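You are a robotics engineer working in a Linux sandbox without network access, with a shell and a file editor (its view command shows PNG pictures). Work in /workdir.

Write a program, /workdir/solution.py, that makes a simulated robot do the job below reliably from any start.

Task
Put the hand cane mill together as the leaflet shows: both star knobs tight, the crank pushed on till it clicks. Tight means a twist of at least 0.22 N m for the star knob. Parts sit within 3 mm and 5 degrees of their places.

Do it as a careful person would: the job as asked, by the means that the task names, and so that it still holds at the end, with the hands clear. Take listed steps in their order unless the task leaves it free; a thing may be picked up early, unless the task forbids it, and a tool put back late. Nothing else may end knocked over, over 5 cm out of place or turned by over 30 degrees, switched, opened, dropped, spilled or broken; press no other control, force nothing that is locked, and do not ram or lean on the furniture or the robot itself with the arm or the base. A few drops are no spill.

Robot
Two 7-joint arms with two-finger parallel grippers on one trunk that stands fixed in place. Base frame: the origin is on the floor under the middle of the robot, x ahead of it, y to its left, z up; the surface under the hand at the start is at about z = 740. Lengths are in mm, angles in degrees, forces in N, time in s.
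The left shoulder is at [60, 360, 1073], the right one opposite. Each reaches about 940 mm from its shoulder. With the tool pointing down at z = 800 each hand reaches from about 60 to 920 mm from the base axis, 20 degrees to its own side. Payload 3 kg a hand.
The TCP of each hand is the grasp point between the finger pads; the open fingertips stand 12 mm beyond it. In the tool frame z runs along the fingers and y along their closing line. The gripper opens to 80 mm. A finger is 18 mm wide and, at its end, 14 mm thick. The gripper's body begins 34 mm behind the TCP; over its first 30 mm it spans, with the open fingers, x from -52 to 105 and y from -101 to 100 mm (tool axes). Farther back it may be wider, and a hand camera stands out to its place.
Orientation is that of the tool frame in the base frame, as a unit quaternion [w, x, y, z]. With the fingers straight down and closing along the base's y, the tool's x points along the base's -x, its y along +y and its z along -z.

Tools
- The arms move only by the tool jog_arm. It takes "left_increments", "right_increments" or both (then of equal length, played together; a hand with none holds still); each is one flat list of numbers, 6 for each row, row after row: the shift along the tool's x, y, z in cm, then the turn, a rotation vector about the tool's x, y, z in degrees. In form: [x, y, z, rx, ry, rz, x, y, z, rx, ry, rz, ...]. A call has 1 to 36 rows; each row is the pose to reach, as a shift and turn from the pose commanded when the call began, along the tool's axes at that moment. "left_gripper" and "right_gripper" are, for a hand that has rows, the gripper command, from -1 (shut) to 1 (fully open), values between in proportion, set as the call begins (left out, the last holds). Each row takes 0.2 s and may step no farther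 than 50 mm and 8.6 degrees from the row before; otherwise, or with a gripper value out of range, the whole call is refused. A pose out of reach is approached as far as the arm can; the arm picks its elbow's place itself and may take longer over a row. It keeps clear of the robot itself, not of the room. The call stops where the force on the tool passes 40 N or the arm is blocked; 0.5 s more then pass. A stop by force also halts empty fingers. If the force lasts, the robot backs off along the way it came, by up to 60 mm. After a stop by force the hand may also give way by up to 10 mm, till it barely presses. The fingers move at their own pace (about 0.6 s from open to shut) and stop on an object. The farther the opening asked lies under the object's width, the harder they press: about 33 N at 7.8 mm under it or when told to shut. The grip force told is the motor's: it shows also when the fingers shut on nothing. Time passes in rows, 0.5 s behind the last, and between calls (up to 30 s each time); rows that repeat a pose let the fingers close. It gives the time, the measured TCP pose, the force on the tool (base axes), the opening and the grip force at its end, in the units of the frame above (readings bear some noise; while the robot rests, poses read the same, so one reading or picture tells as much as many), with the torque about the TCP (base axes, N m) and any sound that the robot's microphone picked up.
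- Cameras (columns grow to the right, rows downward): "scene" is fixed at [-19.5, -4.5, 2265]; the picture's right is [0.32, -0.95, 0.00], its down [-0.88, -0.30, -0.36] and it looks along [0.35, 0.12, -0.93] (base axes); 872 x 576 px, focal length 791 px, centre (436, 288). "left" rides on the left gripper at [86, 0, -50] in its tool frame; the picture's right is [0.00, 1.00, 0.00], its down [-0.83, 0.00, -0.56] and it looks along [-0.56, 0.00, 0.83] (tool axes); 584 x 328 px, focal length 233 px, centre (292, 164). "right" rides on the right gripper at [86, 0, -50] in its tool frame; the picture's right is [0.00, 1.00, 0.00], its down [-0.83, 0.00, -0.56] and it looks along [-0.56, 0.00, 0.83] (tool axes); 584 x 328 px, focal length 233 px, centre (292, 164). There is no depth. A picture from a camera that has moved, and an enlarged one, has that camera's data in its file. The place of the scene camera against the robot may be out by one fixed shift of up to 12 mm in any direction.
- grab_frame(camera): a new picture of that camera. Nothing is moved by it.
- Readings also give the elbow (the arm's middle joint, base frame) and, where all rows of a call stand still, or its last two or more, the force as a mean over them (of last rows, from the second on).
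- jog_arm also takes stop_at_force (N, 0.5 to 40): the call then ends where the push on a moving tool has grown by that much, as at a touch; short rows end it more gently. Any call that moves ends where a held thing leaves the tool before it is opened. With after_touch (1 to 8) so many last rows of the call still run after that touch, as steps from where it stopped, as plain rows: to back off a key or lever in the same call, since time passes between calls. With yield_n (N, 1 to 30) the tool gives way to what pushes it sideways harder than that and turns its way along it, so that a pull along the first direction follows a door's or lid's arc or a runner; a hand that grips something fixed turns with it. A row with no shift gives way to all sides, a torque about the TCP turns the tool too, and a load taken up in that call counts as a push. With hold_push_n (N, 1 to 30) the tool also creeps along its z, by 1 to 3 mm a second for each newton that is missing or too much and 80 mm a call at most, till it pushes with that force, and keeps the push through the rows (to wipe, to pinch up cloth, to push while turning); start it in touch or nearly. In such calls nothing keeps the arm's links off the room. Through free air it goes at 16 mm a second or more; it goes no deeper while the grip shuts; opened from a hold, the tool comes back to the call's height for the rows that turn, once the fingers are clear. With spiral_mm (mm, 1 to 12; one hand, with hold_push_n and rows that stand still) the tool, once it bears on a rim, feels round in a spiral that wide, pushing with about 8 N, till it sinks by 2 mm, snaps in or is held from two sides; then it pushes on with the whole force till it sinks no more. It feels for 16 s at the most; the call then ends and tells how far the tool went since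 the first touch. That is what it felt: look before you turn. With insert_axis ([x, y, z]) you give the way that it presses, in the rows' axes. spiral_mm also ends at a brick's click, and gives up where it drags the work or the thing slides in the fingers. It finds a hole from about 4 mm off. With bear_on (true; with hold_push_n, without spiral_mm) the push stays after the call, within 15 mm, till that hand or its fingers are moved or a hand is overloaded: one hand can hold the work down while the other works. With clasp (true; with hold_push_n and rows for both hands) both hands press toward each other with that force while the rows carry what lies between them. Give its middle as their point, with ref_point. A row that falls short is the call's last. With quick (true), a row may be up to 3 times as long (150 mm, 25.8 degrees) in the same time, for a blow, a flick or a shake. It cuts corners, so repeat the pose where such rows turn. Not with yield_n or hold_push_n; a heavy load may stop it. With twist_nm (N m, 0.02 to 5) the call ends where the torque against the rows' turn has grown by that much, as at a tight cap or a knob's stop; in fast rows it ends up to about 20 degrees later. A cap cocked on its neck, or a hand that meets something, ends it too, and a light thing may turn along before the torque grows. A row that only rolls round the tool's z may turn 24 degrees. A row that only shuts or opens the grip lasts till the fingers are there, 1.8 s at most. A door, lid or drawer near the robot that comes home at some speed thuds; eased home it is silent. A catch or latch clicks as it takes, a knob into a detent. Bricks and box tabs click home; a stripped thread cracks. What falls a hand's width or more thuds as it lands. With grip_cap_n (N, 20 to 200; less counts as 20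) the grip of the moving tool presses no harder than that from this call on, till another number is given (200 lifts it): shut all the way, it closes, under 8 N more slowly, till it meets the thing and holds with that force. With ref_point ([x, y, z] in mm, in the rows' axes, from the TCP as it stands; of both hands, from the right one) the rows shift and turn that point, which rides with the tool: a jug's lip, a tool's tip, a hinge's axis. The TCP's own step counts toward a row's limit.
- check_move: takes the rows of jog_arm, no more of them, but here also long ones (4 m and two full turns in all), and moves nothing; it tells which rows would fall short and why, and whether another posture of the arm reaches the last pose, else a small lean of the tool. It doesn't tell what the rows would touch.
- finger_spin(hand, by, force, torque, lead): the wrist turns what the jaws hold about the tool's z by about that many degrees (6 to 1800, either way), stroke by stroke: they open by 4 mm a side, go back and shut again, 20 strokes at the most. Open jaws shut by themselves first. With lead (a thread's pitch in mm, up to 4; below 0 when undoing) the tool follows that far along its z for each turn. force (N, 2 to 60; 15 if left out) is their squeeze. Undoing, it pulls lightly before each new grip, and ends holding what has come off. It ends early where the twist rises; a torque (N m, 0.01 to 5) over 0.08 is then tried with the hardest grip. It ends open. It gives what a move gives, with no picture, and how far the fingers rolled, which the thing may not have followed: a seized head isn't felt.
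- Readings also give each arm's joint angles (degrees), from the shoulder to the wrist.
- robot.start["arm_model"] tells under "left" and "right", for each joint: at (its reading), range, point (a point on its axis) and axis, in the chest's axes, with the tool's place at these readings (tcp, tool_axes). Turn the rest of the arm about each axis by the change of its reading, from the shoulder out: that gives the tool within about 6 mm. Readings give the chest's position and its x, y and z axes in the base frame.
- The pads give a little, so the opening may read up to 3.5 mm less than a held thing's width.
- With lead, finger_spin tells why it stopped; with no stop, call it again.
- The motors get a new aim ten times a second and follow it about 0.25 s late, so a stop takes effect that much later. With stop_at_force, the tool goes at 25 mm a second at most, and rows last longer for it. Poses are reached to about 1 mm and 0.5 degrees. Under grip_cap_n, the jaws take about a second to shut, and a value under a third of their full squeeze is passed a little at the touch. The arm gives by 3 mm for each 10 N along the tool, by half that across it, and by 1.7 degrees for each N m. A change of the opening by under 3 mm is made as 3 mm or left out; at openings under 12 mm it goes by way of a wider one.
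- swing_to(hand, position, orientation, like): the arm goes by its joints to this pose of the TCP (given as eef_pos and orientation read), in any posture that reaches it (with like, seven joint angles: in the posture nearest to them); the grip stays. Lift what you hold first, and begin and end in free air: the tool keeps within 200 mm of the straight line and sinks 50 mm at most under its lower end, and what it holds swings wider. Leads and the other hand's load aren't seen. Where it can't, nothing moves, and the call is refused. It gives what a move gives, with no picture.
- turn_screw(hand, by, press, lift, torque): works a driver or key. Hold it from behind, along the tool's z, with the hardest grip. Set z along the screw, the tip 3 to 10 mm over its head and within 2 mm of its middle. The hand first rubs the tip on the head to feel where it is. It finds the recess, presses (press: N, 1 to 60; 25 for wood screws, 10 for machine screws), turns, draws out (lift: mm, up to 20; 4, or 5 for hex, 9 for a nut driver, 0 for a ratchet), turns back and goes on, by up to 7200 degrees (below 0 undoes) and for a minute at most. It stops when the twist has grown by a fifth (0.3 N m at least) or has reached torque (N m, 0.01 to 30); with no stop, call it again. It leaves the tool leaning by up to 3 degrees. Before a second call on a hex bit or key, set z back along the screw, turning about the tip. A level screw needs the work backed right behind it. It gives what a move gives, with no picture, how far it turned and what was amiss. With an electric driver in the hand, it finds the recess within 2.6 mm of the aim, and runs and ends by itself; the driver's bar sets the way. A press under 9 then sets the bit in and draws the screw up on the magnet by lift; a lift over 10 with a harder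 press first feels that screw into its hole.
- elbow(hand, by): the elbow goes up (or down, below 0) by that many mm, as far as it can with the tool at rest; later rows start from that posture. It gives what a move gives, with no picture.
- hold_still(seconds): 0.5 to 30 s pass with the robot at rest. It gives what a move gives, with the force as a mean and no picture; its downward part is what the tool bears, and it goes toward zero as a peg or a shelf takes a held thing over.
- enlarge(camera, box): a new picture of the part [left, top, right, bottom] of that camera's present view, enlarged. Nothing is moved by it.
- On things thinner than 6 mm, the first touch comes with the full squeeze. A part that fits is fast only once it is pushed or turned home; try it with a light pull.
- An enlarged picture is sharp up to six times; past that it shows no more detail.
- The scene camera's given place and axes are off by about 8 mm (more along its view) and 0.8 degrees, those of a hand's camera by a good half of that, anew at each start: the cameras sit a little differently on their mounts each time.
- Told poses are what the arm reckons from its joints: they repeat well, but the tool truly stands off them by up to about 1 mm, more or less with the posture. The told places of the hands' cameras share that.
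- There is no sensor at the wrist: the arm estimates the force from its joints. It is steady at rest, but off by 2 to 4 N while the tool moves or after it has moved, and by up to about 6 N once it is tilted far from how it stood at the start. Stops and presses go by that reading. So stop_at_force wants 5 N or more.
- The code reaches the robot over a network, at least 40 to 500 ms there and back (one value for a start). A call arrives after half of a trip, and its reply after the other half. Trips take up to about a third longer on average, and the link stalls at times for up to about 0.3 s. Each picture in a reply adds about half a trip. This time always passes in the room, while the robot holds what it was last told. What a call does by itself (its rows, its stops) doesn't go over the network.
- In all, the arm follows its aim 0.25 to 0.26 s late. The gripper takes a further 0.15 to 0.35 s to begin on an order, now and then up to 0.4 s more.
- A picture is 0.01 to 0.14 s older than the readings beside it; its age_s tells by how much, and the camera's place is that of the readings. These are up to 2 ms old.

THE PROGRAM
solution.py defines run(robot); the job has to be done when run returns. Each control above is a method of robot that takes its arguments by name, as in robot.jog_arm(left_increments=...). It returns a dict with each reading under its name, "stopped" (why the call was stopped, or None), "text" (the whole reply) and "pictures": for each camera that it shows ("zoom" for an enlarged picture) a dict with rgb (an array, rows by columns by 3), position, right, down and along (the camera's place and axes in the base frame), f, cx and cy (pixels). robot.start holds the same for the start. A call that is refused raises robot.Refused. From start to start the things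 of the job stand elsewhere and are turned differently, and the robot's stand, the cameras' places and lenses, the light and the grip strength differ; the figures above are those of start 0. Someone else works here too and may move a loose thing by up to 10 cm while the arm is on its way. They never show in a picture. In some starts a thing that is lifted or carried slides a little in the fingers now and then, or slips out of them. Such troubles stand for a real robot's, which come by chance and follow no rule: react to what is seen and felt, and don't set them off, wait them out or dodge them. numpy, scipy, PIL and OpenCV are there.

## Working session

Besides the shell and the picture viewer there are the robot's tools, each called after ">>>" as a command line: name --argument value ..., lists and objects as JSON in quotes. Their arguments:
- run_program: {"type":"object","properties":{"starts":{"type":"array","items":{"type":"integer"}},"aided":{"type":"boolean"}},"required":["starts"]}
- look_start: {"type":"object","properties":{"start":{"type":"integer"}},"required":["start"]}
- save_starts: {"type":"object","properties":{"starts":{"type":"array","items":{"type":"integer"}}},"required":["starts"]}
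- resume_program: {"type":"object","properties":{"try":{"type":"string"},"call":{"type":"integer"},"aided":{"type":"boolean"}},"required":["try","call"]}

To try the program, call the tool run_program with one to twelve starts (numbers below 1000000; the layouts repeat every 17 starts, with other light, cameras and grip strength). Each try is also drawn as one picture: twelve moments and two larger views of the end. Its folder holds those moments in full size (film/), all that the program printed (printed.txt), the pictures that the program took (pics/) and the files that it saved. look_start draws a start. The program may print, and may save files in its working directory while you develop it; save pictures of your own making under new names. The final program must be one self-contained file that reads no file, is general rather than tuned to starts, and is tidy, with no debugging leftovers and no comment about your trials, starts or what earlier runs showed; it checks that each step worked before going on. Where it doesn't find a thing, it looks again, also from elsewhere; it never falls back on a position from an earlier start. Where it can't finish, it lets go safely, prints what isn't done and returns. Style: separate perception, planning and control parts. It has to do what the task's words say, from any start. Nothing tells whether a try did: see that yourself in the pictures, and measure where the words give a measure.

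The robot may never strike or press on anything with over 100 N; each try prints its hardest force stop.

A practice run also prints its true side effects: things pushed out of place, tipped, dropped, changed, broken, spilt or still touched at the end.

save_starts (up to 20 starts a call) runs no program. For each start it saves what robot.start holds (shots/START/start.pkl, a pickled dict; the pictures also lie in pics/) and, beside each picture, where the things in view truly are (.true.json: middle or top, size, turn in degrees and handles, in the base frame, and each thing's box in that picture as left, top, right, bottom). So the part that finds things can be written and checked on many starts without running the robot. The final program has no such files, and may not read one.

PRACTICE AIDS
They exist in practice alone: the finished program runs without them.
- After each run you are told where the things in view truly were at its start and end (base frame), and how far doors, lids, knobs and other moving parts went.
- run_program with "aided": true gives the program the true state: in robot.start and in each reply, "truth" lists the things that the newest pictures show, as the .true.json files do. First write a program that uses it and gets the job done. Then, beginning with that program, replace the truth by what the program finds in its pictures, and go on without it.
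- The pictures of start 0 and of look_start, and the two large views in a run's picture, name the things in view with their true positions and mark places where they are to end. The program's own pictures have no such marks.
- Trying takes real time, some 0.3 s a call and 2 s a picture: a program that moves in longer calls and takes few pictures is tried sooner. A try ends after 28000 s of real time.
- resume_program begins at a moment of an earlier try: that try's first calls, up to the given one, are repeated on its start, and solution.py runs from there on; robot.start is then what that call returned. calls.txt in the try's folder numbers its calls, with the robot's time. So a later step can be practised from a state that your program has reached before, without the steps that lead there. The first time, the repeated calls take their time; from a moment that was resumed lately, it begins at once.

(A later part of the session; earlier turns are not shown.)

```bash
cd /workdir && cat src/35_scene.py src/40_steps.py
```

```text
def calibrate(views, frame):
    """A hand camera's error on its mount and the frame's pose, from views of the frame and the fingers."""
    correction, guess = np.eye(4), frame
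    slack = np.array([4, 4, 10, 0.5, 0.5, 0.5, 10, 10, 0.5, 0.03, 0.03, 3])
    for reach in (14, 12, 9, 7, 5, 4, 3, 2, 1.5, 1, 0.6):
        matches, levers = [], []
        for view in views:
            view.pose = view.told @ correction
            matches.append(EdgeMatch(view, FRAME.shape, frame, reach))
            levers.append(np.c_[-matches[-1].levers(view.pose), matches[-1].levers(frame)])
            if reach < 3:
                matches.append(EdgeMatch(view, *view.blockers[0], reach))
                levers.append(np.pad(-matches[-1].levers(view.pose), ((0, 0), (0, 6))))
        step = settle(matches, levers, np.r_[unscrew(correction), unscrew(inverse(guess) @ frame)], slack, reach)
        correction, frame = correction @ screw(step[:6]), frame @ screw(step[6:])
    for view in views:
        view.pose = view.told @ correction
    return correction, frame


def held_pose(views, thing, tool, others):
    """Where a thing is in the fingers: as it was, unless it is clearly seen to have slid or turned."""
    sag = 3 if thing.kind is PAN else 0.4
    roll = FIXED if thing.kind.period == ROUND else 0.4
    firm, slid = [0.4, 0.3, 0.4, sag, 0.7, roll], [4, 0.3, 4, sag, 6, roll]
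    found = []
    for slack, reach, doubt in ((firm, 3, 0), (slid, 2, 0.08), (slid, 6, 0.08)):
        pose = fit(views, thing.kind.shape, thing.pose, slack, reach, others, tool)
        found.append((Thing(thing.kind, pose, likeness(views, thing.kind, pose, others)), doubt))
    return max(found, key=lambda match: match[0].score - match[1])[0]


class Camera:
    def __init__(self, robot, name):
        self.robot = robot
        self.name = name
        self.correction = np.eye(4)

    def view(self, blockers=()):
        return View(self.robot.grab_frame(camera=self.name)["pictures"][self.name], self.correction, blockers)

    def close_up(self, view, spot, radius):
        """An enlarged view round a spot of the present view, or that view itself if little would be gained."""
        zoom = min(view.size[1] / (2 * radius * view.scale(spot)), 4)
        if zoom < 1.4:
            return view
        half = view.size / zoom / 2
        middle = np.clip(view.project(spot), half, view.size - half)
        reply = self.robot.enlarge(camera=self.name, box=[int(edge) for edge in (*middle - half, *middle + half)])
        return View(reply["pictures"]["zoom"], self.correction, view.blockers)


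# Kinds that look alike go together. The ones that are easiest to tell come first.
FAMILIES = [(COVER,), (BRIDGE,), (LEAFLET,), (BUFFER,), (KNOB,), (LONG_ROLLER, SHORT_ROLLER), (RACK,),
            (PINNED_BLOCK, LOW_BLOCK, TALL_BLOCK), (CRANK,), (SIEVE,), (PAN,)]
WITHIN_REACH = Shape([box((250, 950), 700, 2000)])


class Scene:
    """What is known to stand where on the table, kept up with the scene camera."""

    def __init__(self, robot):
        self.camera = Camera(robot, "scene")
        self.frame = None
        self.table = WITHIN_REACH
        self.things = []
        self.strangers = []

    def solids(self, without=None):
        return [thing.solid for thing in self.things if thing is not without]

    def loose(self, kind):
        return [thing for thing in self.things if thing.loose and thing.kind is kind]

    def fitted(self, kind):
        return next(thing for thing in self.things if not thing.loose and thing.kind is kind)

    def missing(self, family):
        return [kind for kind in family for _ in range(kind.count - sum(thing.kind is kind for thing in self.things))]

    def find_frame(self, overview):
        for frame in survey(overview, self.camera.close_up, [FRAME], [], WITHIN_REACH):
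            self.frame = replace(frame, loose=False)
            self.things = [self.frame]
            self.table = table_top(overview, plain_stretch(overview, frame))

    def find_missing(self, overview):
        for family in FAMILIES:
            if self.missing(family):
                self.things += survey(overview, self.camera.close_up, self.missing(family), self.things, self.table)
        if self.missing([STAND]):
            self.things += [Thing(STAND, bridge.pose @ shift(z=-BRIDGE.level)) for bridge in self.loose(BRIDGE)]
        for thing in self.things:
            thing.loose &= thing.kind not in (LEAFLET, RACK, STAND)

    def take_stock(self, arms):
        overview = self.camera.view(arms)
        if self.frame is None:
            self.find_frame(overview)
        if self.frame is not None:
            self.find_missing(overview)
            self.strangers = strangers(overview, plain_stretch(overview, self.frame), self.solids())

    def align(self, frame_pose):
        """Takes out the scene camera's error, given where a hand camera sees the frame."""
        error = frame_pose @ inverse(self.frame.pose)
        view = self.camera.view()
        self.camera.correction = inverse(view.told) @ error @ view.pose
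        self.strangers = [(shape, error @ pose) for shape, pose in self.strangers]
        for thing in self.things:
            thing.pose = error @ thing.pose

    def refresh(self, arms):
        """Forgets the loose things that are seen to be gone, and looks for all that are missing."""
        overview = self.camera.view(arms)
        for thing in [thing for thing in self.things if thing.loose]:
            shape, others = thing.kind.shape, self.solids(thing)
            if not (overview.silhouette([thing.solid]) & overview.hidden).any():
                pose = fit([overview], shape, thing.pose, standing_slack(thing.kind, 3), 3, others)
                if likeness([overview], thing.kind, pose, others) < FAIR_MATCH:
                    view = self.camera.close_up(overview, thing.middle, 2 * shape.radius)
                    if search([view], thing.kind, thing.pose, 10, min(20, thing.kind.period), others).score < FAIR_MATCH:
                        self.things.remove(thing)
        self.find_missing(overview)

    def inspect(self, views, thing):
        """Measures a loose thing from close by, which also shows whether it was taken for its like."""
        others = self.solids(thing)
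        family = next(family for family in FAMILIES if thing.kind in family)
        guesses = [thing.pose] + [thing.pose @ turn(z=180)] * (thing.kind is COVER)
        return max((search(views, kind, guess, 10, min(20, kind.period), others) for kind in family for guess in guesses),
                   key=lambda match: match.score)

    def remeasure(self, views, thing, slack, reach):
        """Corrects a thing's pose by a little, if the views show it well enough."""
        others = self.solids(thing)
        pose = fit(views, thing.kind.shape, thing.pose, slack, reach, others)
        score = likeness(views, thing.kind, pose, others)
        if score > FAIR_MATCH:
            thing.pose, thing.score = pose, score
        return score > FAIR_MATCH


# =============================================================================
# Planning
# =============================================================================


class Setback(Exception):
    """Something did not go as planned; the step may be tried again."""


@dataclass(frozen=True, eq=False)
class Seat:
    """A part's place in the axes of its base, the offsets from it at which the hand stops to look
    on the way in, and how far the part may slide home by itself where the hand can't follow."""
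    kind: Kind
    pose: np.ndarray
    stations: tuple
    slide: float = 0.0
    base: Kind = FRAME


def lowered(kind, pose, heights, slide=0.0, base=FRAME):
    return Seat(kind, pose, tuple((0, 0, height - pose[2, 3]) for height in heights), slide, base)


def in_slots(kind, level, entry, slide):
    return [lowered(kind, shift(0, side * UPRIGHT, level) @ turn(z=90), (ABOVE_ALL, entry, level - 1), slide) for side in SIDES]


LOWER_AXIS, UPPER_AXIS = 72.0, 121.0
ABOVE_ALL = STUD_TOP + 22
THREAD_TOP = 172.6
LEAFLET_STEPS = [
    [lowered(PAN, shift(z=PLATE) @ turn(z=90), (ABOVE_ALL, 24, PLATE - 1))],
    [lowered(SIEVE, shift(z=PAN_LEDGE), (ABOVE_ALL, 30, PAN_LEDGE - 1), base=PAN)],
    in_slots(LOW_BLOCK, LOWER_AXIS - 18, POST_TOP + 4, 80),
    [lowered(SHORT_ROLLER, shift(z=LOWER_AXIS), (ABOVE_ALL + 20, LOWER_AXIS + 28, LOWER_AXIS - 1))],
    in_slots(TALL_BLOCK, LOWER_AXIS, POST_TOP + 4, 30),
    [lowered(LONG_ROLLER, shift(z=UPPER_AXIS), (ABOVE_ALL + 20, UPPER_AXIS + 28, UPPER_AXIS - 1))],
    in_slots(PINNED_BLOCK, UPPER_AXIS, POST_TOP + 4, 22),
    in_slots(BUFFER, UPPER_AXIS + 18, UPPER_AXIS + 35, 6),
    [lowered(BRIDGE, shift(z=POST_TOP) @ turn(z=90), (ABOVE_ALL, STUD_TOP + 4, POST_TOP - 1))],
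    [lowered(KNOB, shift(side * STUD, side * UPRIGHT, POST_TOP + 10), (ABOVE_ALL, STUD_TOP + 4, THREAD_TOP - 1.5))
     for side in SIDES],
    [Seat(COVER, shift(0, POCKET, PLATE) @ turn(z=-90), ((0, 7, 200), (0, 7, 40), (0, 0, 13), (0, 0, -1)))],
    [Seat(CRANK, shift(0, 18 - LONG_SHAFT, UPPER_AXIS), ((0, -45, 0), (0, -23, 0), (0, -12, 0)))],
]


@dataclass(frozen=True, eq=False)
class Grip:
    """The tool's pose in a part's axes, the width between the pads, and a cost for a poorer hold."""
    pose: np.ndarray
    width: float
    cost: float = 0.0


def from_above(width, point, headings, offsets=(0,)):
    return [Grip(shift(*point) @ turn(z=angle) @ DOWN @ shift(x=offset), width) for angle in headings for offset in offsets]


def all_round(width, point, headings, offsets=(0,), cost=0.0):
    """Grips from every side about a closing line."""
    return [Grip(grip.pose @ shift(z=5) @ turn(y=tilt) @ shift(z=-5), width, cost)
            for tilt in np.arange(-180, 180, 11.25) for grip in from_above(width, point, headings, offsets)]


def block_moving_grips(height):
    deep, shallow = (0, 0, height - 2), (0, 0, height + 4.5)
    return (all_round(25, deep, [90], (-9, 0, 9)) + all_round(38, deep, [0], (-10, 10), 1)
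            + all_round(25, shallow, [90], (-15, 15), 3) + all_round(38, shallow, [0], (-15, -6, 6, 15), 3)
            + all_round(38, shallow, [-16, 16], (-14, 14), 12))


# The grips with which a part can be put into its seat.
FITTING_GRIPS = {
    PAN: from_above(2.5, (0, 53.75, 26.5), [0, 180]),
    SIEVE: from_above(4.8, (0, 0, 17.5), [0], (4.3, 2, 6.6)),
    LOW_BLOCK: from_above(25, (0, 0, 20.8), [90], (-10, 10)),
    TALL_BLOCK: from_above(25, (0, 0, 50), [90], (-10, 10)),
    PINNED_BLOCK: from_above(25, (0, 0, 20.8), [90], (-8, 8)),
    SHORT_ROLLER: from_above(43.6, (0, 4, 3), [-90]),
    LONG_ROLLER: from_above(43.6, (0, 4, 3), [-90]),
    BUFFER: from_above(22, (0, 0, 18), [0]),
    BRIDGE: from_above(58, (0, 0, 13.5), [0]),
    KNOB: from_above(32.5, (0, 0, 24), [90]),
    COVER: from_above(72, (-7, 0, 145), [0]),
    CRANK: [Grip(shift(0, -7, 8) @ turn(x=21) @ turn(z=-90) @ DOWN, 24)],
}

# Further grips, with which a part can be moved to a better place on the table.
MOVING_GRIPS = {
    PAN: all_round(2.5, (0, 53.75, 27), [0, 180]) + all_round(2.5, (41.75, 0, 20), [90, -90]),
    SIEVE: all_round(4.8, (0, 0, 19), [0]),
    LOW_BLOCK: block_moving_grips(17.8),
    TALL_BLOCK: block_moving_grips(49),
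    PINNED_BLOCK: block_moving_grips(17.8) + all_round(8, (0, 0, 32), range(0, 180, 30), cost=4),
    SHORT_ROLLER: all_round(43.6, (0, 12, 5), [90, -90]),
    LONG_ROLLER: all_round(43.6, (0, 12, 5), [90, -90]),
    BUFFER: all_round(22, (0, 0, 16), [0]),
    BRIDGE: all_round(58, (0, 0, 15), [0]),
    KNOB: all_round(32.5, (0, 0, 25), [90]),
    COVER: all_round(72, (0, 0, 138), [0, 180]) + all_round(32, (0, 0, 138), [90, -90], (-30, 30), 2),
    CRANK: all_round(7, (55, -20.5, 5), [0, 180]) + all_round(22.8, (88.5, -42, 5), [90, -90], cost=3),
}


def likenesses(kind, pose):
    """The poses in which a thing is just the same as in this one."""
    return [pose @ turn(z=angle) for angle in np.arange(0, 360, max(kind.period, 15))]
```

```bash
cd /workdir && cat src/45_plan.py src/60_arm.py
```

```text
BALL = unit(np.array([corner for corner in itertools.product((-1, 0, 1), repeat=3) if any(corner)], float))


class Linkage:
    """The joints of one arm."""

    def __init__(self, start, hand):
        model = start["arm_model"][hand]
        chest = pose_from_axes(start["chest position"], start["chest axes"])
        self.zero = np.array(model["at"])
        self.low, self.high = np.transpose(model["range"])
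        self.points = apply(chest, model["point"])
        self.axes = unit(np.array(model["axis"]) @ chest[:3, :3].T)
        self.tool = chest @ pose_from_axes(model["tcp"], model["tool_axes"])
        self.shoulder = self.points[0]

    def forward(self, joints):
        """The tool's pose, and a point on each joint's axis and its direction."""
        pose, points, axes = np.eye(4), [], []
        for point, axis, angle in zip(self.points, self.axes, joints - self.zero):
            points.append(apply(pose, point))
            axes.append(pose[:3, :3] @ axis)
            joint = turn(*axis * angle)
            joint[:3, 3] = point - apply(joint, point)
            pose = pose @ joint
        return pose @ self.tool, np.array(points), np.array(axes)

    def bearing(self, pose):
        """Direction and distance of a pose from the shoulder, seen from above."""
        x, y, _ = pose[:3, 3] - self.shoulder
        return np.degrees(np.arctan2(y, x)), np.hypot(x, y)

    def strain(self, goal):
        """The cost of a pose for the arm: high near the ends of its joints, infinite out of reach."""
        joints = self.posture(goal)
        if joints is None:
            return np.inf
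        shares = (2 * joints - self.low - self.high) / (self.high - self.low)
        return 10 * (shares ** 10).sum() + 20 * shares[2] ** 2

    def posture(self, goal):
        """Joint angles, with the elbow up, that bring the tool to a pose; None if there are none."""
        if np.linalg.norm(apply(goal, (0, 0, -207)) - self.shoulder) > 810:
            return None
        joints = np.array([self.bearing(goal)[0] * self.axes[0, 2], 15, 0, 110, 0, 55, 0])
        roll = heading(inverse(self.forward(joints)[0]) @ goal) * np.sign(self.axes[6] @ self.tool[:3, 2])
        middle = (self.low[6] + self.high[6]) / 2
        joints[6] = (roll - middle + 180) % 360 - 180 + middle
        freedom = np.array([1, 1, 0.3, 1, 1, 1, 1])
        for _ in range(25):
            joints = np.clip(joints, self.low + 6, self.high - 6)
            tool, points, axes = self.forward(joints)
            rotation = cv2.Rodrigues(goal[:3, :3] @ tool[:3, :3].T)[0].ravel()
            error = np.r_[(goal[:3, 3] - tool[:3, 3]) / 300, rotation]
            if np.linalg.norm(error) < 0.005:
                return joints
            jacobian = np.vstack([np.cross(axes, tool[:3, 3] - points).T / 300, axes.T]) * freedom
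            step = freedom * (jacobian.T @ np.linalg.solve(jacobian @ jacobian.T + 1e-3 * np.eye(6), error))
            joints = joints + np.degrees(step / max(1, abs(step).max() / 0.5))
        return None

    def solid(self, joints):
        """A generous shape of the arm."""
        points = self.forward(joints)[1][[0, 3, 5, 6]]
        links = zip([self.shoulder - (0, 0, 330), *points], points)
        return Shape([Piece(np.vstack([a + 85 * BALL, b + 85 * BALL])) for a, b in links]), np.eye(4)

    def aloft(self, pose):
        """A pose with the tool straight down, high over a given one and near enough to swing freely."""
        angle, distance = self.bearing(pose)
        place = apply(shift(*self.shoulder[:2]) @ turn(z=angle), (np.clip(distance, 330, 560), 0, TABLE + 340))
        return shift(*place) @ turn(z=heading(pose @ turn(z=90)) - 90) @ DOWN

    def way_across(self, joints, start, goal):
        """Poses from start to goal on an arc about the shoulder, turning the way that the wrist can."""
        final = self.posture(goal)
        if final is None:
            raise Setback("the place is out of the arm's reach")

        def closing(pose):
            return heading(pose @ turn(z=90))

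        headings = np.unwrap([closing(self.forward(between)[0]) for between in np.linspace(joints, final, 9)], period=360)
        spin = closing(goal) - closing(start)
        spin += 360 * np.round((headings[-1] - headings[0] - spin) / 360)
        first, last = (np.array([*self.bearing(pose), pose[2, 3]]) for pose in (start, goal))
        count = int(max(apart(start, goal)[0] / 36, abs(spin) / 7.5)) + 1
        way = []
        for share in np.linspace(0, 1, count + 1):
            angle, distance, height = first + share * (last - first)
            pose = turn(z=spin * share) @ blend(start, turn(z=-spin) @ goal, share)
            pose[:3, 3] = apply(shift(*self.shoulder[:2]) @ turn(z=angle), (distance, 0, height))
            way.append(pose)
        return way


def room(shape, pose, solids, enough=12.0):
    """The least gap between a shape and some others, counted only up to what is enough."""
    least = enough
    for other, place in solids:
        relative = inverse(pose) @ place
        if shape.clearance(apply(relative, [other.middle]))[0] < other.radius + least:
            least = shape.least_clearance(apply(relative, other.wires), least)
            least = other.least_clearance(apply(inverse(relative), shape.wires), least)
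    return least


def at_height(pose, height):
    return shift(z=height - pose[2, 3]) @ pose


def route(linkage, joints, start, goal, carried, solids):
    """A way up, across and down on which the carried shapes, given in the tool's axes, pass over everything."""
    def clear(pose):
        return all(room(shape, pose @ within, solids, 20) >= 20 for shape, within in carried)

    across = linkage.way_across(joints, start, goal)
    for height in min(start[2, 3], goal[2, 3]) + np.arange(0, 450, 20):
        way = [at_height(pose, max(height, pose[2, 3])) for pose in across]
        if all(clear(pose) for pose in way):
            return [way[0], *way, way[-1], goal]
    raise Setback("there is no free way")


TIGHT = 1.5
HOVER = 65.0


def lean(tool):
    """The angle of the tool from straight down."""
    return np.degrees(np.arccos(np.clip(-tool[2, 2], -1, 1)))


def awkwardness(pose, grip):
    return grip.cost + lean(pose @ grip.pose) / 8


def crowding(opening, tool, solids):
    """The cost of bringing the hand straight down to a pose; infinite where it would touch something."""
    least = min(12.0, apply(tool, HAND_BODY.corners)[:, 2].min() - TABLE)
    if apply(tool, fingers_shape(opening).corners)[:, 2].min() < TABLE + 0.8:
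        return np.inf
    for height in (0, 12, 30, 60):
        least = room(hand_shape(opening), shift(z=height) @ tool, solids, least) if least >= TIGHT else 0
    return 24 / least if least >= TIGHT else np.inf


@dataclass
class Hold:
    """A way for the hand to be at a part: the part's pose, the opening of the free fingers, and the cost."""
    pose: np.ndarray
    opening: float
    cost: float


@dataclass
class Transfer:
    """Which hand takes a thing how, and where it lets go: in a seat, or else on the table."""
    thing: Thing
    hand: str
    grip: Grip
    take: Hold
    leave: Hold
    seat: Seat = None

    @property
    def cost(self):
        return self.take.cost + self.leave.cost


def cheapest(options):
    return min((option for option in options if option and np.isfinite(option.cost)), key=lambda option: option.cost, default=None)


def openings(grip):
    return [round(np.clip(grip.width + spare, 13, 80)) for spare in (14, 7)]


class Planner:
    """Chooses hands, grips and places from what is known of the scene."""

    def __init__(self, scene, linkages):
        self.scene = scene
        self.linkages = linkages

    def strain(self, hand, tool, lift=HOVER):
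        linkage = self.linkages[hand]
        return sum(linkage.strain(shift(z=height) @ tool) for height in (0, lift))

    def table_hold(self, hand, poses, grip, solids):
        """The best way to take a grip on a part, or let go of it, at one of some poses."""
        wide, narrow = openings(grip)
        options = []
        for pose in poses:
            tool = pose @ grip.pose
            if lean(tool) < 47 and abs(tool[2, 1]) < 0.2 and np.isfinite(strain := self.strain(hand, tool)):
                cost, opening = crowding(wide, tool, solids), wide
                if cost > 4:
                    cost, opening = min((cost, wide), (crowding(narrow, tool, solids) + 2, narrow))
                doubt = 12 - room(hand_shape(wide), tool, self.scene.strangers)
                options.append(Hold(pose, opening, strain + cost + doubt / 3 + awkwardness(pose, grip)))
        return cheapest(options)

    def seat_hold(self, hand, seat, grip, solids):
        """The best way to let go of a part in its seat, or as near over it as the hand can get."""
        opening = openings(grip)[1]
        options = []
        for pose in likenesses(seat.kind, self.scene.fitted(seat.base).pose @ seat.pose):
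            strain = self.strain(hand, pose @ grip.pose, seat.stations[0][2])
            if np.isfinite(strain):
                height = release_height(seat, pose @ grip.pose, opening, solids)
                options.append(Hold(pose, opening, strain + height / 10))
        return cheapest(options)

    def fitting(self, thing, seat, solids):
        """The best way to bring a part from the table to a seat with one grip."""
        options = []
        for hand, grip in itertools.product(self.linkages, FITTING_GRIPS[thing.kind]):
            take = self.table_hold(hand, likenesses(thing.kind, thing.pose), grip, solids)
            leave = take and self.seat_hold(hand, seat, grip, solids)
            options.append(leave and Transfer(thing, hand, grip, take, leave, seat))
        return cheapest(options)

    def free_spots(self, thing, hands, most=8):
        """Open places on the table within easy reach of some hands."""
        spots = np.array(list(itertools.product(range(300, 800, 30), range(-600, 630, 30), [TABLE])))
        usable = self.scene.table.clearance(spots) < -40 - thing.kind.shape.radius
        for hand in hands:
            usable &= abs(np.linalg.norm((spots - self.linkages[hand].shoulder)[:, :2], axis=1) - 560) < 170
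        spots = spots[usable]
        taken = np.vstack([apply(pose, shape.wires[::3]) for shape, pose in self.scene.solids() + self.scene.strangers])
        free = cKDTree(taken[:, :2]).query(spots[:, :2])[0]
        merit = np.minimum(free, 125 + thing.kind.shape.radius / 2) - 0.05 * np.linalg.norm(spots - thing.middle, axis=1)
        return spots[np.argsort(-merit)[:most]]

    def takes(self, thing, solids, most=5):
        """The best few ways for any hand to take a thing with any grip."""
        found = []
        for grip in sorted(FITTING_GRIPS[thing.kind] + MOVING_GRIPS[thing.kind], key=lambda grip: awkwardness(thing.pose, grip)):
            if len(found) >= most and awkwardness(thing.pose, grip) + 3 > found[0][0].cost:
                break
            holds = [(self.table_hold(hand, likenesses(thing.kind, thing.pose), grip, solids), hand, grip) for hand in self.linkages]
            found = sorted(found + [entry for entry in holds if entry[0]], key=lambda entry: entry[0].cost)
        return found[:most]

    def moving(self, thing, seat=None):
        """A way to put a part down in the open; if a seat is given, so that it can be fitted from there."""
        kind, solids = thing.kind, self.scene.solids(thing)
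        fitters = [hand for hand in self.linkages if seat and any(self.seat_hold(hand, seat, grip, solids) for grip in FITTING_GRIPS[kind])]
        if seat and not fitters:
            return None
        for take, hand, grip in self.takes(thing, solids):
            for spot in self.free_spots(thing, [hand] if hand in fitters else [hand, *fitters[:1]]):
                poses = [shift(*spot) @ turn(z=angle) @ shift(z=-kind.shape.corners[:, 2].min()) for angle in range(0, 360, 30)]
                leaves = [self.table_hold(hand, [pose], grip, solids) for pose in poses if room(kind.shape, pose, solids, 20) >= 20]
                for leave in sorted(filter(None, leaves), key=lambda hold: hold.cost + apart(hold.pose, take.pose)[1] / 90):
                    if not seat or easy(self.fitting(Thing(kind, leave.pose), seat, solids)):
                        return Transfer(thing, hand, grip, take, leave)
        return None

    def clearing(self, thing, seat):
        """A way to move the loose part that is most in the hand's way, at a thing or at its seat."""
        solids = self.scene.solids(thing)
        seat_free = any(self.seat_hold(hand, seat, grip, solids) for hand in self.linkages for grip in FITTING_GRIPS[thing.kind])
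        place = thing.middle if seat_free else (self.scene.fitted(seat.base).pose @ seat.pose)[:3, 3]

        def distance(other):
            return np.linalg.norm((apply(other.pose, other.kind.shape.wires) - place)[:, :2], axis=1).min()

        others = [other for other in self.scene.things if other.loose and other is not thing and distance(other) < 125]
        others.sort(key=lambda other: distance(other) / (other.middle[2] - TABLE))
        return next(filter(None, map(self.moving, others)), None)

    def next_transfer(self, seats):
        """What to do next towards filling some seats of one kind."""
        things = self.scene.loose(seats[0].kind)
        if not things:
            raise Setback(f"no {seats[0].kind.name} is to be seen")
        direct = {(thing, seat): self.fitting(thing, seat, self.scene.solids(thing)) for thing in things for seat in seats}

        def cost(pair):
            return direct[pair].cost if direct[pair] else 50

        pairings = [list(zip(some, order)) for some in itertools.permutations(things) for order in itertools.permutations(seats)]
        pair = min(min(pairings, key=lambda pairing: sum(map(cost, pairing))), key=cost)
        transfer = direct[pair] or self.moving(*pair) or self.clearing(*pair)
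        if not transfer:
            raise Setback(f"no hand can get at the {seats[0].kind.name}")
        return transfer


def easy(transfer):
    return transfer is not None and transfer.take.cost < 8


def release_height(seat, tool, opening, solids):
    """How far over a seat the hand has to stop; infinite if that is more than the part may slide."""
    free = (height for height in np.arange(0, seat.slide + 1, 1.5)
            if room(hand_shape(opening), shift(z=height) @ tool, solids, TIGHT) >= TIGHT)
    return next(free, np.inf)


# =============================================================================
# Control
# =============================================================================

TOUCH = 8.0


class Arm:
    """One arm with its gripper and camera. It keeps track of its pose and of what it holds."""

    def __init__(self, robot, hand):
        self.robot = robot
        self.hand = hand
        self.linkage = Linkage(robot.start, hand)
        self.camera = Camera(robot, hand)
        self.reply = robot.start
        self.pose = self.measured
        self.lens = inverse(self.pose) @ View(robot.start["pictures"][hand], np.eye(4)).told
        self.held = None
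        self.within = np.eye(4)
        outward = np.sign(self.linkage.shoulder[1])
        self.rest = shift(*self.linkage.shoulder + (40, 330 * outward, 60)) @ turn(z=60 * outward) @ DOWN

    def reading(self, name):
        return np.array(self.reply[f"{self.hand}_{name}"])

    @property
    def measured(self):
        pose = shift(*self.reading("eef_pos"))
        pose[:3, :3] = Rotation.from_quat(np.roll(self.reading("orientation"), -1)).as_matrix()
        return pose

    @property
    def joints(self):
        return self.reading("joint angles")

    @property
    def opening(self):
        return round(float(self.reading("grip_width")), 1)

    @property
    def solids(self):
        return [self.linkage.solid(self.joints), (hand_shape(round(self.opening)), self.pose)]

    def call(self, control, **arguments):
        try:
            self.reply = getattr(self.robot, control)(**arguments)
        except self.robot.Refused as refusal:
            raise Setback(f"the {self.hand} arm refused a move: {refusal}") from refusal
        self.pose = self.measured
        if self.held:
            self.held.pose = self.pose @ self.within
        return self.reply["stopped"]

    def is_at(self, pose, distance, angle):
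        return np.less(apart(self.pose, pose), (distance, angle)).all()

    def jog(self, poses, stride=40.0, opening=None, **options):
        """Takes the tool through some poses and tells why it was stopped, if it was."""
        rows = []
        for start, end in zip([self.pose, *poses], poses):
            count = int(max(np.divide(apart(start, end), (stride, 8)))) + 1
            rows += [blend(start, end, (k + 1) / count) for k in range(count)]
        if opening is not None:
            options[f"{self.hand}_gripper"] = opening / 40 - 1
        batch = list(itertools.takewhile(lambda row: apart(self.pose, row)[1] < 170, rows[:36]))
        increments = np.array([unscrew(inverse(self.pose) @ row) for row in batch]) * [0.1, 0.1, 0.1, 1, 1, 1]
        stopped = self.call("jog_arm", **{f"{self.hand}_increments": increments.ravel().tolist()}, **options)
        if stopped or len(batch) == len(rows) or not self.is_at(batch[-1], 30, 6):
            return stopped
        return self.jog(rows[len(batch):], stride * 1.1, **options)

    def move(self, poses, stride=40.0, opening=None):
        """A move through free air."""
        stopped = self.jog(poses, stride, opening)
        if stopped or not self.is_at(poses[-1], 6, 3):
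            raise Setback(f"the {self.hand} hand did not arrive: {stopped or 'out of reach'}")

    def feel(self, poses, stride=5.0, force=TOUCH):
        """A slow move that ends at a touch. Tells how far short of its end it stayed."""
        stopped = self.jog(poses, stride, stop_at_force=force)
        short = apart(self.pose, poses[-1])[0]
        return short if stopped or short > 5 else 0.0

    def aim(self, pose, axis):
        """Brings the held part to a pose, most exactly across the axis along which it is to go on."""
        self.feel([pose @ inverse(self.within)] * 2)
        for _ in range(4):
            error = (pose - self.held.pose)[:3, 3]
            error -= axis * (error @ axis)
            if np.linalg.norm(error) < 0.45:
                return
            self.feel([shift(*error) @ self.pose])

    def slide(self, point, axis, stride, force=TOUCH):
        """Moves the held part along an axis till it is level with a point. Tells how much of the way is left."""
        self.feel([shift(*axis * self.way_left(point, axis)) @ self.pose], stride, force)
        return self.way_left(point, axis)

    def way_left(self, point, axis):
        return (point - self.held.pose[:3, 3]) @ axis

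    def spiral(self, axis, radius):
        """Feels round for the opening on whose rim the held part bears."""
        self.jog([self.pose] * 3, hold_push_n=TOUCH, spiral_mm=radius, insert_axis=(axis @ self.pose[:3, :3]).tolist())

    def swing(self, pose):
        """A move by the joints high over the table, which leaves the arm in an easy posture.
        Where the robot finds no such way, the hand first goes a part of it on an arc."""
        orientation = np.roll(Rotation.from_matrix(pose[:3, :3]).as_quat(), 1)
        for _ in range(8):
            try:
                return self.call("swing_to", hand=self.hand, position=pose[:3, 3].tolist(),
                                 orientation=orientation.tolist(), like=self.linkage.posture(pose).tolist())
            except Setback:
                self.move(self.linkage.way_across(self.joints, self.pose, pose)[:10])
                self.raise_elbow()

    def raise_elbow(self):
        if abs(self.joints[2]) > 25:
            self.call("elbow", hand=self.hand, by=300)

    def grasp(self, thing, grip):
        """Shuts the fingers and tells whether they hold something of the expected width."""
        soft = thing.kind is BUFFER
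        self.jog([self.pose], opening=0, grip_cap_n=20 if soft else 200)
        if max(grip.width - (10 if soft else 4.5), 0.4) < self.opening < grip.width + 3 + grip.cost / 2:
            x, _, z = (inverse(self.pose) @ thing.pose @ grip.pose)[:3, 3]
            self.held, self.within = thing, shift(x, 0, z) @ inverse(grip.pose)
        return self.held is not None

    def release(self, opening):
        self.held = None
        self.jog([self.pose], opening=opening)

    def look(self, spot=None, radius=None):
        """A view of the hand's camera and, where that helps, an enlarged one round a spot."""
        view = self.camera.view()
        self.pose = view.told @ inverse(self.lens)
        if self.held:
            self.held.pose = self.pose @ self.within
        view.blockers = [(fingers_shape(self.opening), self.pose)]
        close = view if spot is None else self.camera.close_up(view, spot, radius)
        return [view] if close is view else [view, close]
```

```bash
cd /workdir && cat src/70_job.py; cat dev/build.sh dev/debug.py dev/hooks.py dev/lg.sh dev/dv.py dev/sub.py dev/lib.py
```

```text
# =============================================================================
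# Job
# =============================================================================

ATTEMPTS = 10
FRAME_SLACK = [1, 1, 0.3, 0.03, 0.03, 0.2]


class Job:
    def __init__(self, robot):
        self.arms = {hand: Arm(robot, hand) for hand in ("left", "right")}
        self.scene = Scene(robot)
        self.planner = Planner(self.scene, {hand: arm.linkage for hand, arm in self.arms.items()})
        self.filled = {}

    def arm_solids(self):
        return [solid for arm in self.arms.values() for solid in arm.solids]

    # Getting about

    def travel(self, arm, goal, opening=None):
        for other in self.arms.values():
            if other is not arm:
                self.park(other)
        if arm.is_at(arm.rest, 20, 10):
            arm.swing(arm.linkage.aloft(goal))
        self.carry(arm, goal, opening)
        arm.raise_elbow()

    def carry(self, arm, goal, opening=None):
        carried = [(hand_shape(round(opening or arm.opening)), np.eye(4))]
        if arm.held:
            carried.append((arm.held.kind.shape, arm.within))
        way = route(arm.linkage, arm.joints, arm.pose, goal, carried, self.scene.solids(arm.held) + self.scene.strangers)
        arm.move(way, opening=opening)

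    def park(self, arm):
        if not arm.is_at(arm.rest, 20, 10):
            self.carry(arm, arm.linkage.aloft(arm.pose))
            arm.swing(arm.rest)

    # Getting to know the place

    def prepare(self):
        for arm in self.arms.values():
            arm.swing(arm.rest)
        self.scene.take_stock(self.arm_solids())
        if self.scene.frame is None:
            raise Setback("the mill's frame is not to be seen")
        for arm in self.arms.values():
            self.calibrate(arm)

    def calibrate(self, arm):
        frame, views = self.scene.frame, []
        facing = arm.linkage.bearing(frame.pose)[0]
        for angle, opening in ((-80, 70), (0, 40), (80, 16)):
            self.travel(arm, shift(*frame.pose[:3, 3]) @ turn(z=facing + angle) @ shift(-30, 0, 225) @ DOWN, opening)
            views += arm.look()
        guess = search(views[1:2], FRAME, frame.pose, 40, 6).pose
        arm.camera.correction, pose = calibrate(views, guess)
        if likeness(views, FRAME, pose) < FAIR_MATCH:
            raise Setback(f"the {arm.hand} camera does not show the frame clearly")
        self.scene.align(pose)

    # Handling parts

    def take(self, arm, transfer):
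        """Picks a part up; tells whether it lay as the plan took it to."""
        thing, grip, hold = transfer.thing, transfer.grip, transfer.take
        thing.pose = hold.pose
        self.travel(arm, shift(z=HOVER) @ hold.pose @ grip.pose, hold.opening)
        views = arm.look(thing.middle, thing.kind.shape.radius + 12)
        seen = self.scene.inspect(views, thing)
        if seen.score < FAIR_MATCH:
            self.scene.things.remove(thing)
            raise Setback(f"the {thing.kind.name} is no longer where it was")
        planned = thing.kind
        thing.kind, thing.pose = seen.kind, seen.pose
        tool = thing.pose @ grip.pose
        if thing.kind is not planned or np.isinf(crowding(hold.opening, tool, self.scene.solids(thing))):
            return False
        above = shift(z=HOVER) @ tool
        if arm.feel([above, tool]) > 2 or not arm.grasp(thing, grip):
            arm.release(hold.opening)
            arm.move([above], 20)
            raise Setback(f"the fingers did not get the {thing.kind.name}")
        arm.move([shift(z=6) @ tool, above], 15)
        return True

    def put_down(self, arm, transfer):
        self.travel(arm, shift(z=30) @ transfer.leave.pose @ inverse(arm.within))
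        self.sight(arm)
        tool = transfer.leave.pose @ inverse(arm.within)
        arm.feel([shift(z=20) @ tool, shift(z=-1) @ tool], 3)
        arm.release(transfer.leave.opening)
        arm.move([shift(z=HOVER) @ tool], 20)

    def sight(self, arm):
        """Measures how the held part sits in the fingers."""
        thing = arm.held
        views = arm.look(thing.middle, thing.kind.shape.radius + 8)
        seen = held_pose(views, thing, arm.pose, self.scene.solids(thing))
        if seen.score < FAIR_MATCH:
            raise Setback(f"the {thing.kind.name} is not in the fingers as it should be")
        thing.pose, arm.within = seen.pose, inverse(arm.pose) @ seen.pose
        return views

    def guide(self, arm, start, end):
        """Moves the held part straight from one pose to another, feeling for the way where it catches."""
        axis = unit((end - start)[:3, 3])
        arm.aim(start, axis)
        for radius in (3, 5, None):
            left = arm.slide(end[:3, 3], axis, 5 if apart(start, end)[0] > 30 else 2.5)
            if left < 3:
                return
            if radius:
                arm.spiral(axis, radius)
        raise Setback(f"the {arm.held.kind.name} stuck {left:.0f} mm short of where it was to go")

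    def insert(self, arm, transfer):
        base, seat, thing = self.scene.fitted(transfer.seat.base), transfer.seat, transfer.thing
        place = inverse(base.pose) @ transfer.leave.pose

        def part_at(offset=(0, 0, 0)):
            return base.pose @ shift(*offset) @ place

        self.travel(arm, part_at(seat.stations[0]) @ inverse(arm.within))
        for here, there in zip(seat.stations, seat.stations[1:]):
            self.scene.remeasure(self.sight(arm), base, FRAME_SLACK, 2)
            if there is seat.stations[-1] and seat.slide:
                height = release_height(seat, part_at() @ inverse(arm.within), transfer.leave.opening, self.scene.solids(thing))
                there = (0, 0, min(height, seat.slide) or -1)
            self.guide(arm, part_at(here), part_at(there))
        if thing.kind is KNOB:
            self.screw_on(arm)
        elif thing.kind is CRANK:
            self.push_on(arm, part_at())
        arm.release(transfer.leave.opening)
        thing.pose, thing.loose = part_at(), False
        arm.move([shift(z=5) @ arm.pose, at_height(arm.pose, TABLE + ABOVE_ALL + 20)], 15)
        views = arm.look(thing.middle, thing.kind.shape.radius + 8)
        self.scene.remeasure(views, thing, [1, 1, 3, 1, 1, 1], 3)
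        thing.pose = part_at()
        if thing.kind is PAN:
            self.scene.remeasure(views, thing, standing_slack(PAN, 2), 3)
        self.filled[seat] = thing

    def screw_on(self, arm):
        for _ in range(6):
            if arm.call("finger_spin", hand=arm.hand, by=1800, force=15, torque=0.3, lead=1.25):
                break

    def push_on(self, arm, home):
        for force in (8, 8, 8, 8, 8):
            arm.slide(apply(home, (0, 8, 0)), home[:3, 1], 1, force)
            if "click" in arm.reply.get("heard", ""):
                break

    def advance(self, seats):
        self.scene.refresh(self.arm_solids())
        transfer = self.planner.next_transfer(seats)
        arm = self.arms[transfer.hand]
        if self.take(arm, transfer):
            (self.insert if transfer.seat else self.put_down)(arm, transfer)

    def do_step(self, seats):
        for _ in range(ATTEMPTS):
            open_seats = [seat for seat in seats if seat not in self.filled]
            if not open_seats:
                return
            try:
                self.advance(open_seats)
            except Setback:
                if any(arm.held for arm in self.arms.values()):
                    raise
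                for arm in self.arms.values():
                    self.park(arm)

    def run(self):
        self.prepare()
        for seats in LEAFLET_STEPS:
            self.do_step(seats)
        for arm in self.arms.values():
            self.park(arm)


def run(robot):
    Job(robot).run()
#!/bin/bash
# build.sh final | build.sh [STOP] [RESUME_PKL] [EXP]
cd /workdir
cat src/*.py > solution.py
if [ "$1" != final ]; then
  cat dev/debug.py >> solution.py
  R=${2:+/workdir/$2}; X=${3:+/workdir/$3}
  echo "_STOP=${1:-99}; _RESUME='$R'; _EXP='$X'" >> solution.py
fi
python3 -c "exec(open('solution.py').read())"


# ---------------- development hooks (not part of the final program) ----------------
import pickle as _pk, time as _tm, traceback as _tb, os as _os, io as _io, resource as _rs
cv2.setNumThreads(1)
np.set_printoptions(suppress=True, precision=2, linewidth=200)
class _G: log=None; n=0; pic=0; t=0; img=0; job=None; truth=None
def _log(*a):
    if _G.log is None: _G.log=open('log.txt','w',buffering=1)
    print(*a,file=_G.log)
def _v(x,d=1): return '['+' '.join(f'{v:.{d}f}' for v in np.ravel(x))+']'
class _Robot:
    def __init__(s,r): s._r=r; s.start=r.start; s.Refused=r.Refused
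    def __getattr__(s,name):
        def f(**kw):
            _G.n+=1
            try: r=getattr(s._r,name)(**kw)
            except s._r.Refused as e: _log(f'  {_G.n} {name} REFUSED',e); raise
            _G.t=r.get('time',_G.t); _G.truth=r.get('truth') or _G.truth
            if name not in('grab_frame','enlarge'):
                h=kw.get('hand') or ('left' if 'left_increments' in kw else 'right')
                inc=kw.get(h+'_increments',[]); opt={k.replace(h+'_',''):(round(v,2) if isinstance(v,float) else v) for k,v in kw.items() if not k.endswith('increments') and k not in('hand','position','orientation','like')}
                extra={k:v for k,v in r.items() if not k.startswith(('left_','right_','chest','text','truth','pictures','time')) and 'joints allow' not in k and not k.startswith('stopped in') and name!='elbow' and v is not None}
                _log(f"  {_G.n} {_G.t:.0f}s {h[0]} {name[:5]} n{len(inc)//6}",opt or '',_v(r[h+'_eef_pos']),'F',_v(r[h+'_force'],0),'M',_v(r[h+'_moment'],2),'w',r[h+'_grip_width'],'q',_v(r[h+'_joint angles'],0),('## '+str(extra).replace('the force on the tool changed by as much as was asked','TOUCH').replace('; the commanded pose is now the measured one','').replace('''; the commanded pose now lies on the row's line, as far along as the tool got''','')) if extra else '')
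            return r
        return f
_CONST={}
def _consts():
    if not _CONST:
        for k,v in list(globals().items()):
            if isinstance(v,Kind): _CONST['k'+v.name]=v; _CONST['s'+v.name]=v.shape
        for i,st in enumerate(LEAFLET_STEPS):
            for j,se in enumerate(st): _CONST[f'seat{i}_{j}']=se
    return _CONST
class _P(_pk.Pickler):
    def persistent_id(s,o):
        if isinstance(o,_Robot): return 'robot'
        if isinstance(o,(Kind,Shape,Seat)):
            for k,v in _consts().items():
                if v is o: return k
        if isinstance(o,Shape): return ('shape',[(p.corners,p.tint) for p in o.pieces],o.spacing)
        if isinstance(o,View): return ('view',cv2.imencode('.png',o.rgb)[1],o.told,o.pose,o.focal,o.centre,o.blockers)
        if isinstance(o,type) and globals().get(o.__name__) is o and o.__module__==Shape.__module__: return ('class',o.__name__)
class _U(_pk.Unpickler):
    robot=None
    def persistent_load(s,k):
        if k=='robot': return s.robot
        if isinstance(k,str): return _consts()[k]
        if k[0]=='class': return globals()[k[1]]
        if k[0]=='shape': return Shape([Piece(*p) for p in k[1]],k[2])
        v=View.__new__(View); v.rgb=cv2.imdecode(k[1],1); v.told,v.pose,v.focal,v.centre,v.blockers=k[2:]; v.size=np.array(v.rgb.shape[1::-1]); return v
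def _dump(o,f): _P(open(f,'wb')).dump(o)
def _undump(f,robot=None): u=_U(open(f,'rb')); u.robot=robot; return u.load()
def _shot(tag,views,solids,data=None):
    _os.makedirs('dbg',exist_ok=True); _G.img+=1; ims=[]
    for v in views:
        im=v.rgb[:,:,::-1]; im=np.clip(im*max(1,100/im.mean()),0,255).astype(np.uint8)
        for sh,po in solids:
            for u,w in v.outline(sh,po,most=1500)[1]+.5: im[int(w),int(u)]=(255,0,255)
        cv2.putText(im,f'{_G.img} {tag}',(3,12),0,.45,(0,255,255)); ims.append(im)
    cv2.imwrite(f'dbg/{_G.img:03d}.jpg',np.hstack(ims),[1,88])
    if data is not None: _dump((views,data),f'dbg/{_G.img:03d}.pkl')
    return f'<{_G.img}>'
def _wrap(owner,name,before=None,after=None):
    d=owner if isinstance(owner,dict) else None
    if not (name in d if d else hasattr(owner,name)): return
    f=d[name] if d else getattr(owner,name)
    def g(*a,**k):
        b=before(*a,**k) if before else None
        r=f(*a,**k)
        if after: after(r,b,*a,**k)
        return r
    if d: d[name]=g
    else: setattr(owner,name,g)
def _d(a,b): return _v(unscrew(inverse(a)@b))
def _tr(th):
    c=[x for x in _G.truth or [] if x['name']==th.kind.name]
    if not c: return ''
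    x=min(c,key=lambda x:np.linalg.norm(x['centre']-th.middle)); return f"truth-est {_v(x['centre']-th.middle)} tilt {x['tilt']}"
def _hooks():
    exec(open('/workdir/dev/hooks.py').read(),globals())
_run=run
def run(robot):
    _hooks(); r=_Robot(robot); t0=_tm.time()
    try:
        if _RESUME:
            job=_undump(_RESUME,r); _G.job=job; _G.n=int(_RESUME.split('_c')[-1].split('.')[0])
            if _EXP: exec(open(_EXP).read(),{**globals(),'job':job,'robot':r})
            else: job.prepare=lambda:None; job.run()
        else: _run(r)
    except BaseException as e:
        _log(_tb.format_exc()); print('EXC',repr(e)[:300])
    print('filled',len(_G.job.filled),'cpu %.0f wall %.0f rss %d'%(_tm.process_time(),_tm.time()-t0,_rs.getrusage(0).ru_maxrss/1024))
def _state(s,seats):
    _G.job=s; i=[k for k,x in enumerate(LEAFLET_STEPS) if x[0] is seats[0]][0]
    if all(x in s.filled for x in seats): return
    s.__dict__.pop('prepare',None); _dump(s,f'state{i:02d}_c{_G.n}.pkl'); _log(f'==== STEP {i} {seats[0].kind.name} call {_G.n} t {_G.t}')
    if i>=_STOP: raise SystemExit('stop')
_wrap(Job,'do_step',_state)
_wrap(Job,'prepare',lambda s:setattr(_G,'job',s))
_wrap(Setback,'__init__',lambda s,*a:_log('!! SETBACK',*a))
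_wrap(Scene,'take_stock',None,lambda r,b,s,*a:_log('stock',' '.join(f"{t.kind.name[:4]}{t.score*100:.0f}" for t in s.things),'strangers',[(_v(sh.middle[:2],0),round(sh.radius)) for sh,_ in s.strangers]))
_wrap(Scene,'refresh',lambda s,*a:list(s.things),lambda r,b,s,*a:[_log('refresh','gone' if t in b else 'new',t.kind.name,_v(t.middle,0),'%.2f'%t.score) for t in b+s.things if (t in b)!=(t in s.things)])
_wrap(globals(),'calibrate',None,lambda r,b,views,fr:_log('calib',_v(unscrew(r[0]),2),'frame',_v(unscrew(r[1]),2),'score %.2f'%likeness(views,FRAME,r[1]),_shot('cal',views,[(FRAME.shape,r[1])],fr)))
_wrap(Scene,'inspect',None,lambda r,b,s,views,th:_log('inspect',th.kind.name[:6],'' if r.kind is th.kind else '->'+r.kind.name,'%.2f'%r.score,_d(th.pose,r.pose),_tr(r),_shot('insp',views,[r.solid],(s,th))))
_wrap(globals(),'held_pose',None,lambda r,b,views,th,tool,others:_log('held',th.kind.name[:6],'%.2f'%r.score,_v(unscrew(inverse(tool)@r.pose@inverse(th.pose)@tool)),_tr(r),_shot('held',views,[r.solid],(th,tool,others))))
_wrap(Scene,'remeasure',lambda s,v,th,*a:th.pose,lambda r,b,s,views,th,*a:_log('remeasure',th.kind.name[:6],r,'%.2f'%th.score,_d(b,th.pose),_tr(th),_shot('rem',views,[th.solid],(s,th,b)) if th.kind is not FRAME else ''))
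_wrap(Planner,'next_transfer',None,lambda p,b,*a:_log('PLAN',p.thing.kind.name,p.hand,'seat' if p.seat else 'MOVE','from',_v(p.take.pose[:2,3],0),'to',_v(p.leave.pose[:3,3],0),'cost %.0f+%.0f'%(p.take.cost,p.leave.cost),'w',p.grip.width,'lean %.0f'%lean(p.take.pose@p.grip.pose)))
#!/bin/bash
# lg.sh 011_10 [FROM_PATTERN] [all]  : log without (or with) call lines
f=/workdir/runs/${1/_/_start}/log.txt
sed -n "/${2:-.}/,\$p" $f | grep -v '^  File\|^    \|^Traceback\|^<run_path\|^$' | if [ -n "$3" ]; then cat; else grep -v '^  [0-9].*\] $\|remeasure frame'; fi | sed "s/'stop_at_force'/sf/; s/'gripper'/g/; s/ jog_a//" | cut -c1-${W:-170}
import sys,glob,cv2,numpy as np
sys.path.insert(0,'/workdir/dev')
from mont import mont
# dv.py cols scale RUN:ids ...   ids like 3 5-7 (suffix a/b = first/last view only)
cols=int(sys.argv[1]); sc=float(sys.argv[2]); ims=[]
for a in sys.argv[3:]:
    if ':' in a: run,a=a.split(':'); run=run.replace('_','_start')
    sel=a[-1] if a[-1] in 'ab' else ''; a=a.rstrip('ab')
    for i in range(int(a.split('-')[0]),int(a.split('-')[-1])+1):
        im=cv2.imread(f'/workdir/runs/{run}/dbg/{i:03d}.jpg'); w=584 if im.shape[0]==328 else 872
        parts=[im[:,k:k+w] for k in range(0,im.shape[1],w)]
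        ims+=parts[:1] if sel=='a' else parts[-1:] if sel=='b' else parts
mont('/workdir/view/a.jpg',ims,cols,sc)
def sub(f,a,b):
    import glob
    f=glob.glob(f'/workdir/src/{f}*')[0] if f[0].isdigit() else f
    s=open(f).read(); assert s.count(a)==1,(f,s.count(a),a); open(f,'w').write(s.replace(a,b,1))
def cut(f,a,b,new):
    "replace from the start of a up to (not including) b"
    import glob
    f=glob.glob(f'/workdir/src/{f}*')[0] if f[0].isdigit() else f
    s=open(f).read(); assert s.count(a)==1,(f,s.count(a),a); i=s.index(a); j=s.index(b,i+len(a)) if b else len(s); open(f,'w').write(s[:i]+new+s[j:])
import sys,glob,pickle,json,time,os; sys.path.insert(0,'/workdir/dev')
from pv import load; from mont import mont
for f in sorted(glob.glob('/workdir/src/*.py')): exec(compile(open(f).read(),f,'exec'))
np.set_printoptions(suppress=True,precision=2,linewidth=170)
def draw(view,items,z=1,col=(255,0,255)):
    im=cv2.resize(view.rgb[:,:,::-1],None,fx=z,fy=z,interpolation=cv2.INTER_CUBIC)
    im=np.clip(im*max(1,100/im.mean()),0,255).astype(np.uint8)
    for shape,pose in items:
        for u,v in (view.outline(shape,pose,most=4000)[1]+.5)*z: im[int(v),int(u)]=col
    return im
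def scene_pics(s):
    return [pickle.load(open(f,'rb')) for f in sorted(glob.glob(f'/workdir/runs/007_start{s}/p0*.pkl'))]
def truth(s): return json.load(open(f'/workdir/shots/{s}/pics/000_scene.true.json'))['things']

_dbg=open('/workdir/dev/debug.py').read(); exec(_dbg[:_dbg.index('_run=run')])
def dbg(run,i): return _undump(f"/workdir/runs/{run.replace('_','_start')}/dbg/{i:03d}.pkl")
def level(p,z): return shift(*p[:2,3],z)@turn(z=heading(p))
V=_v
```

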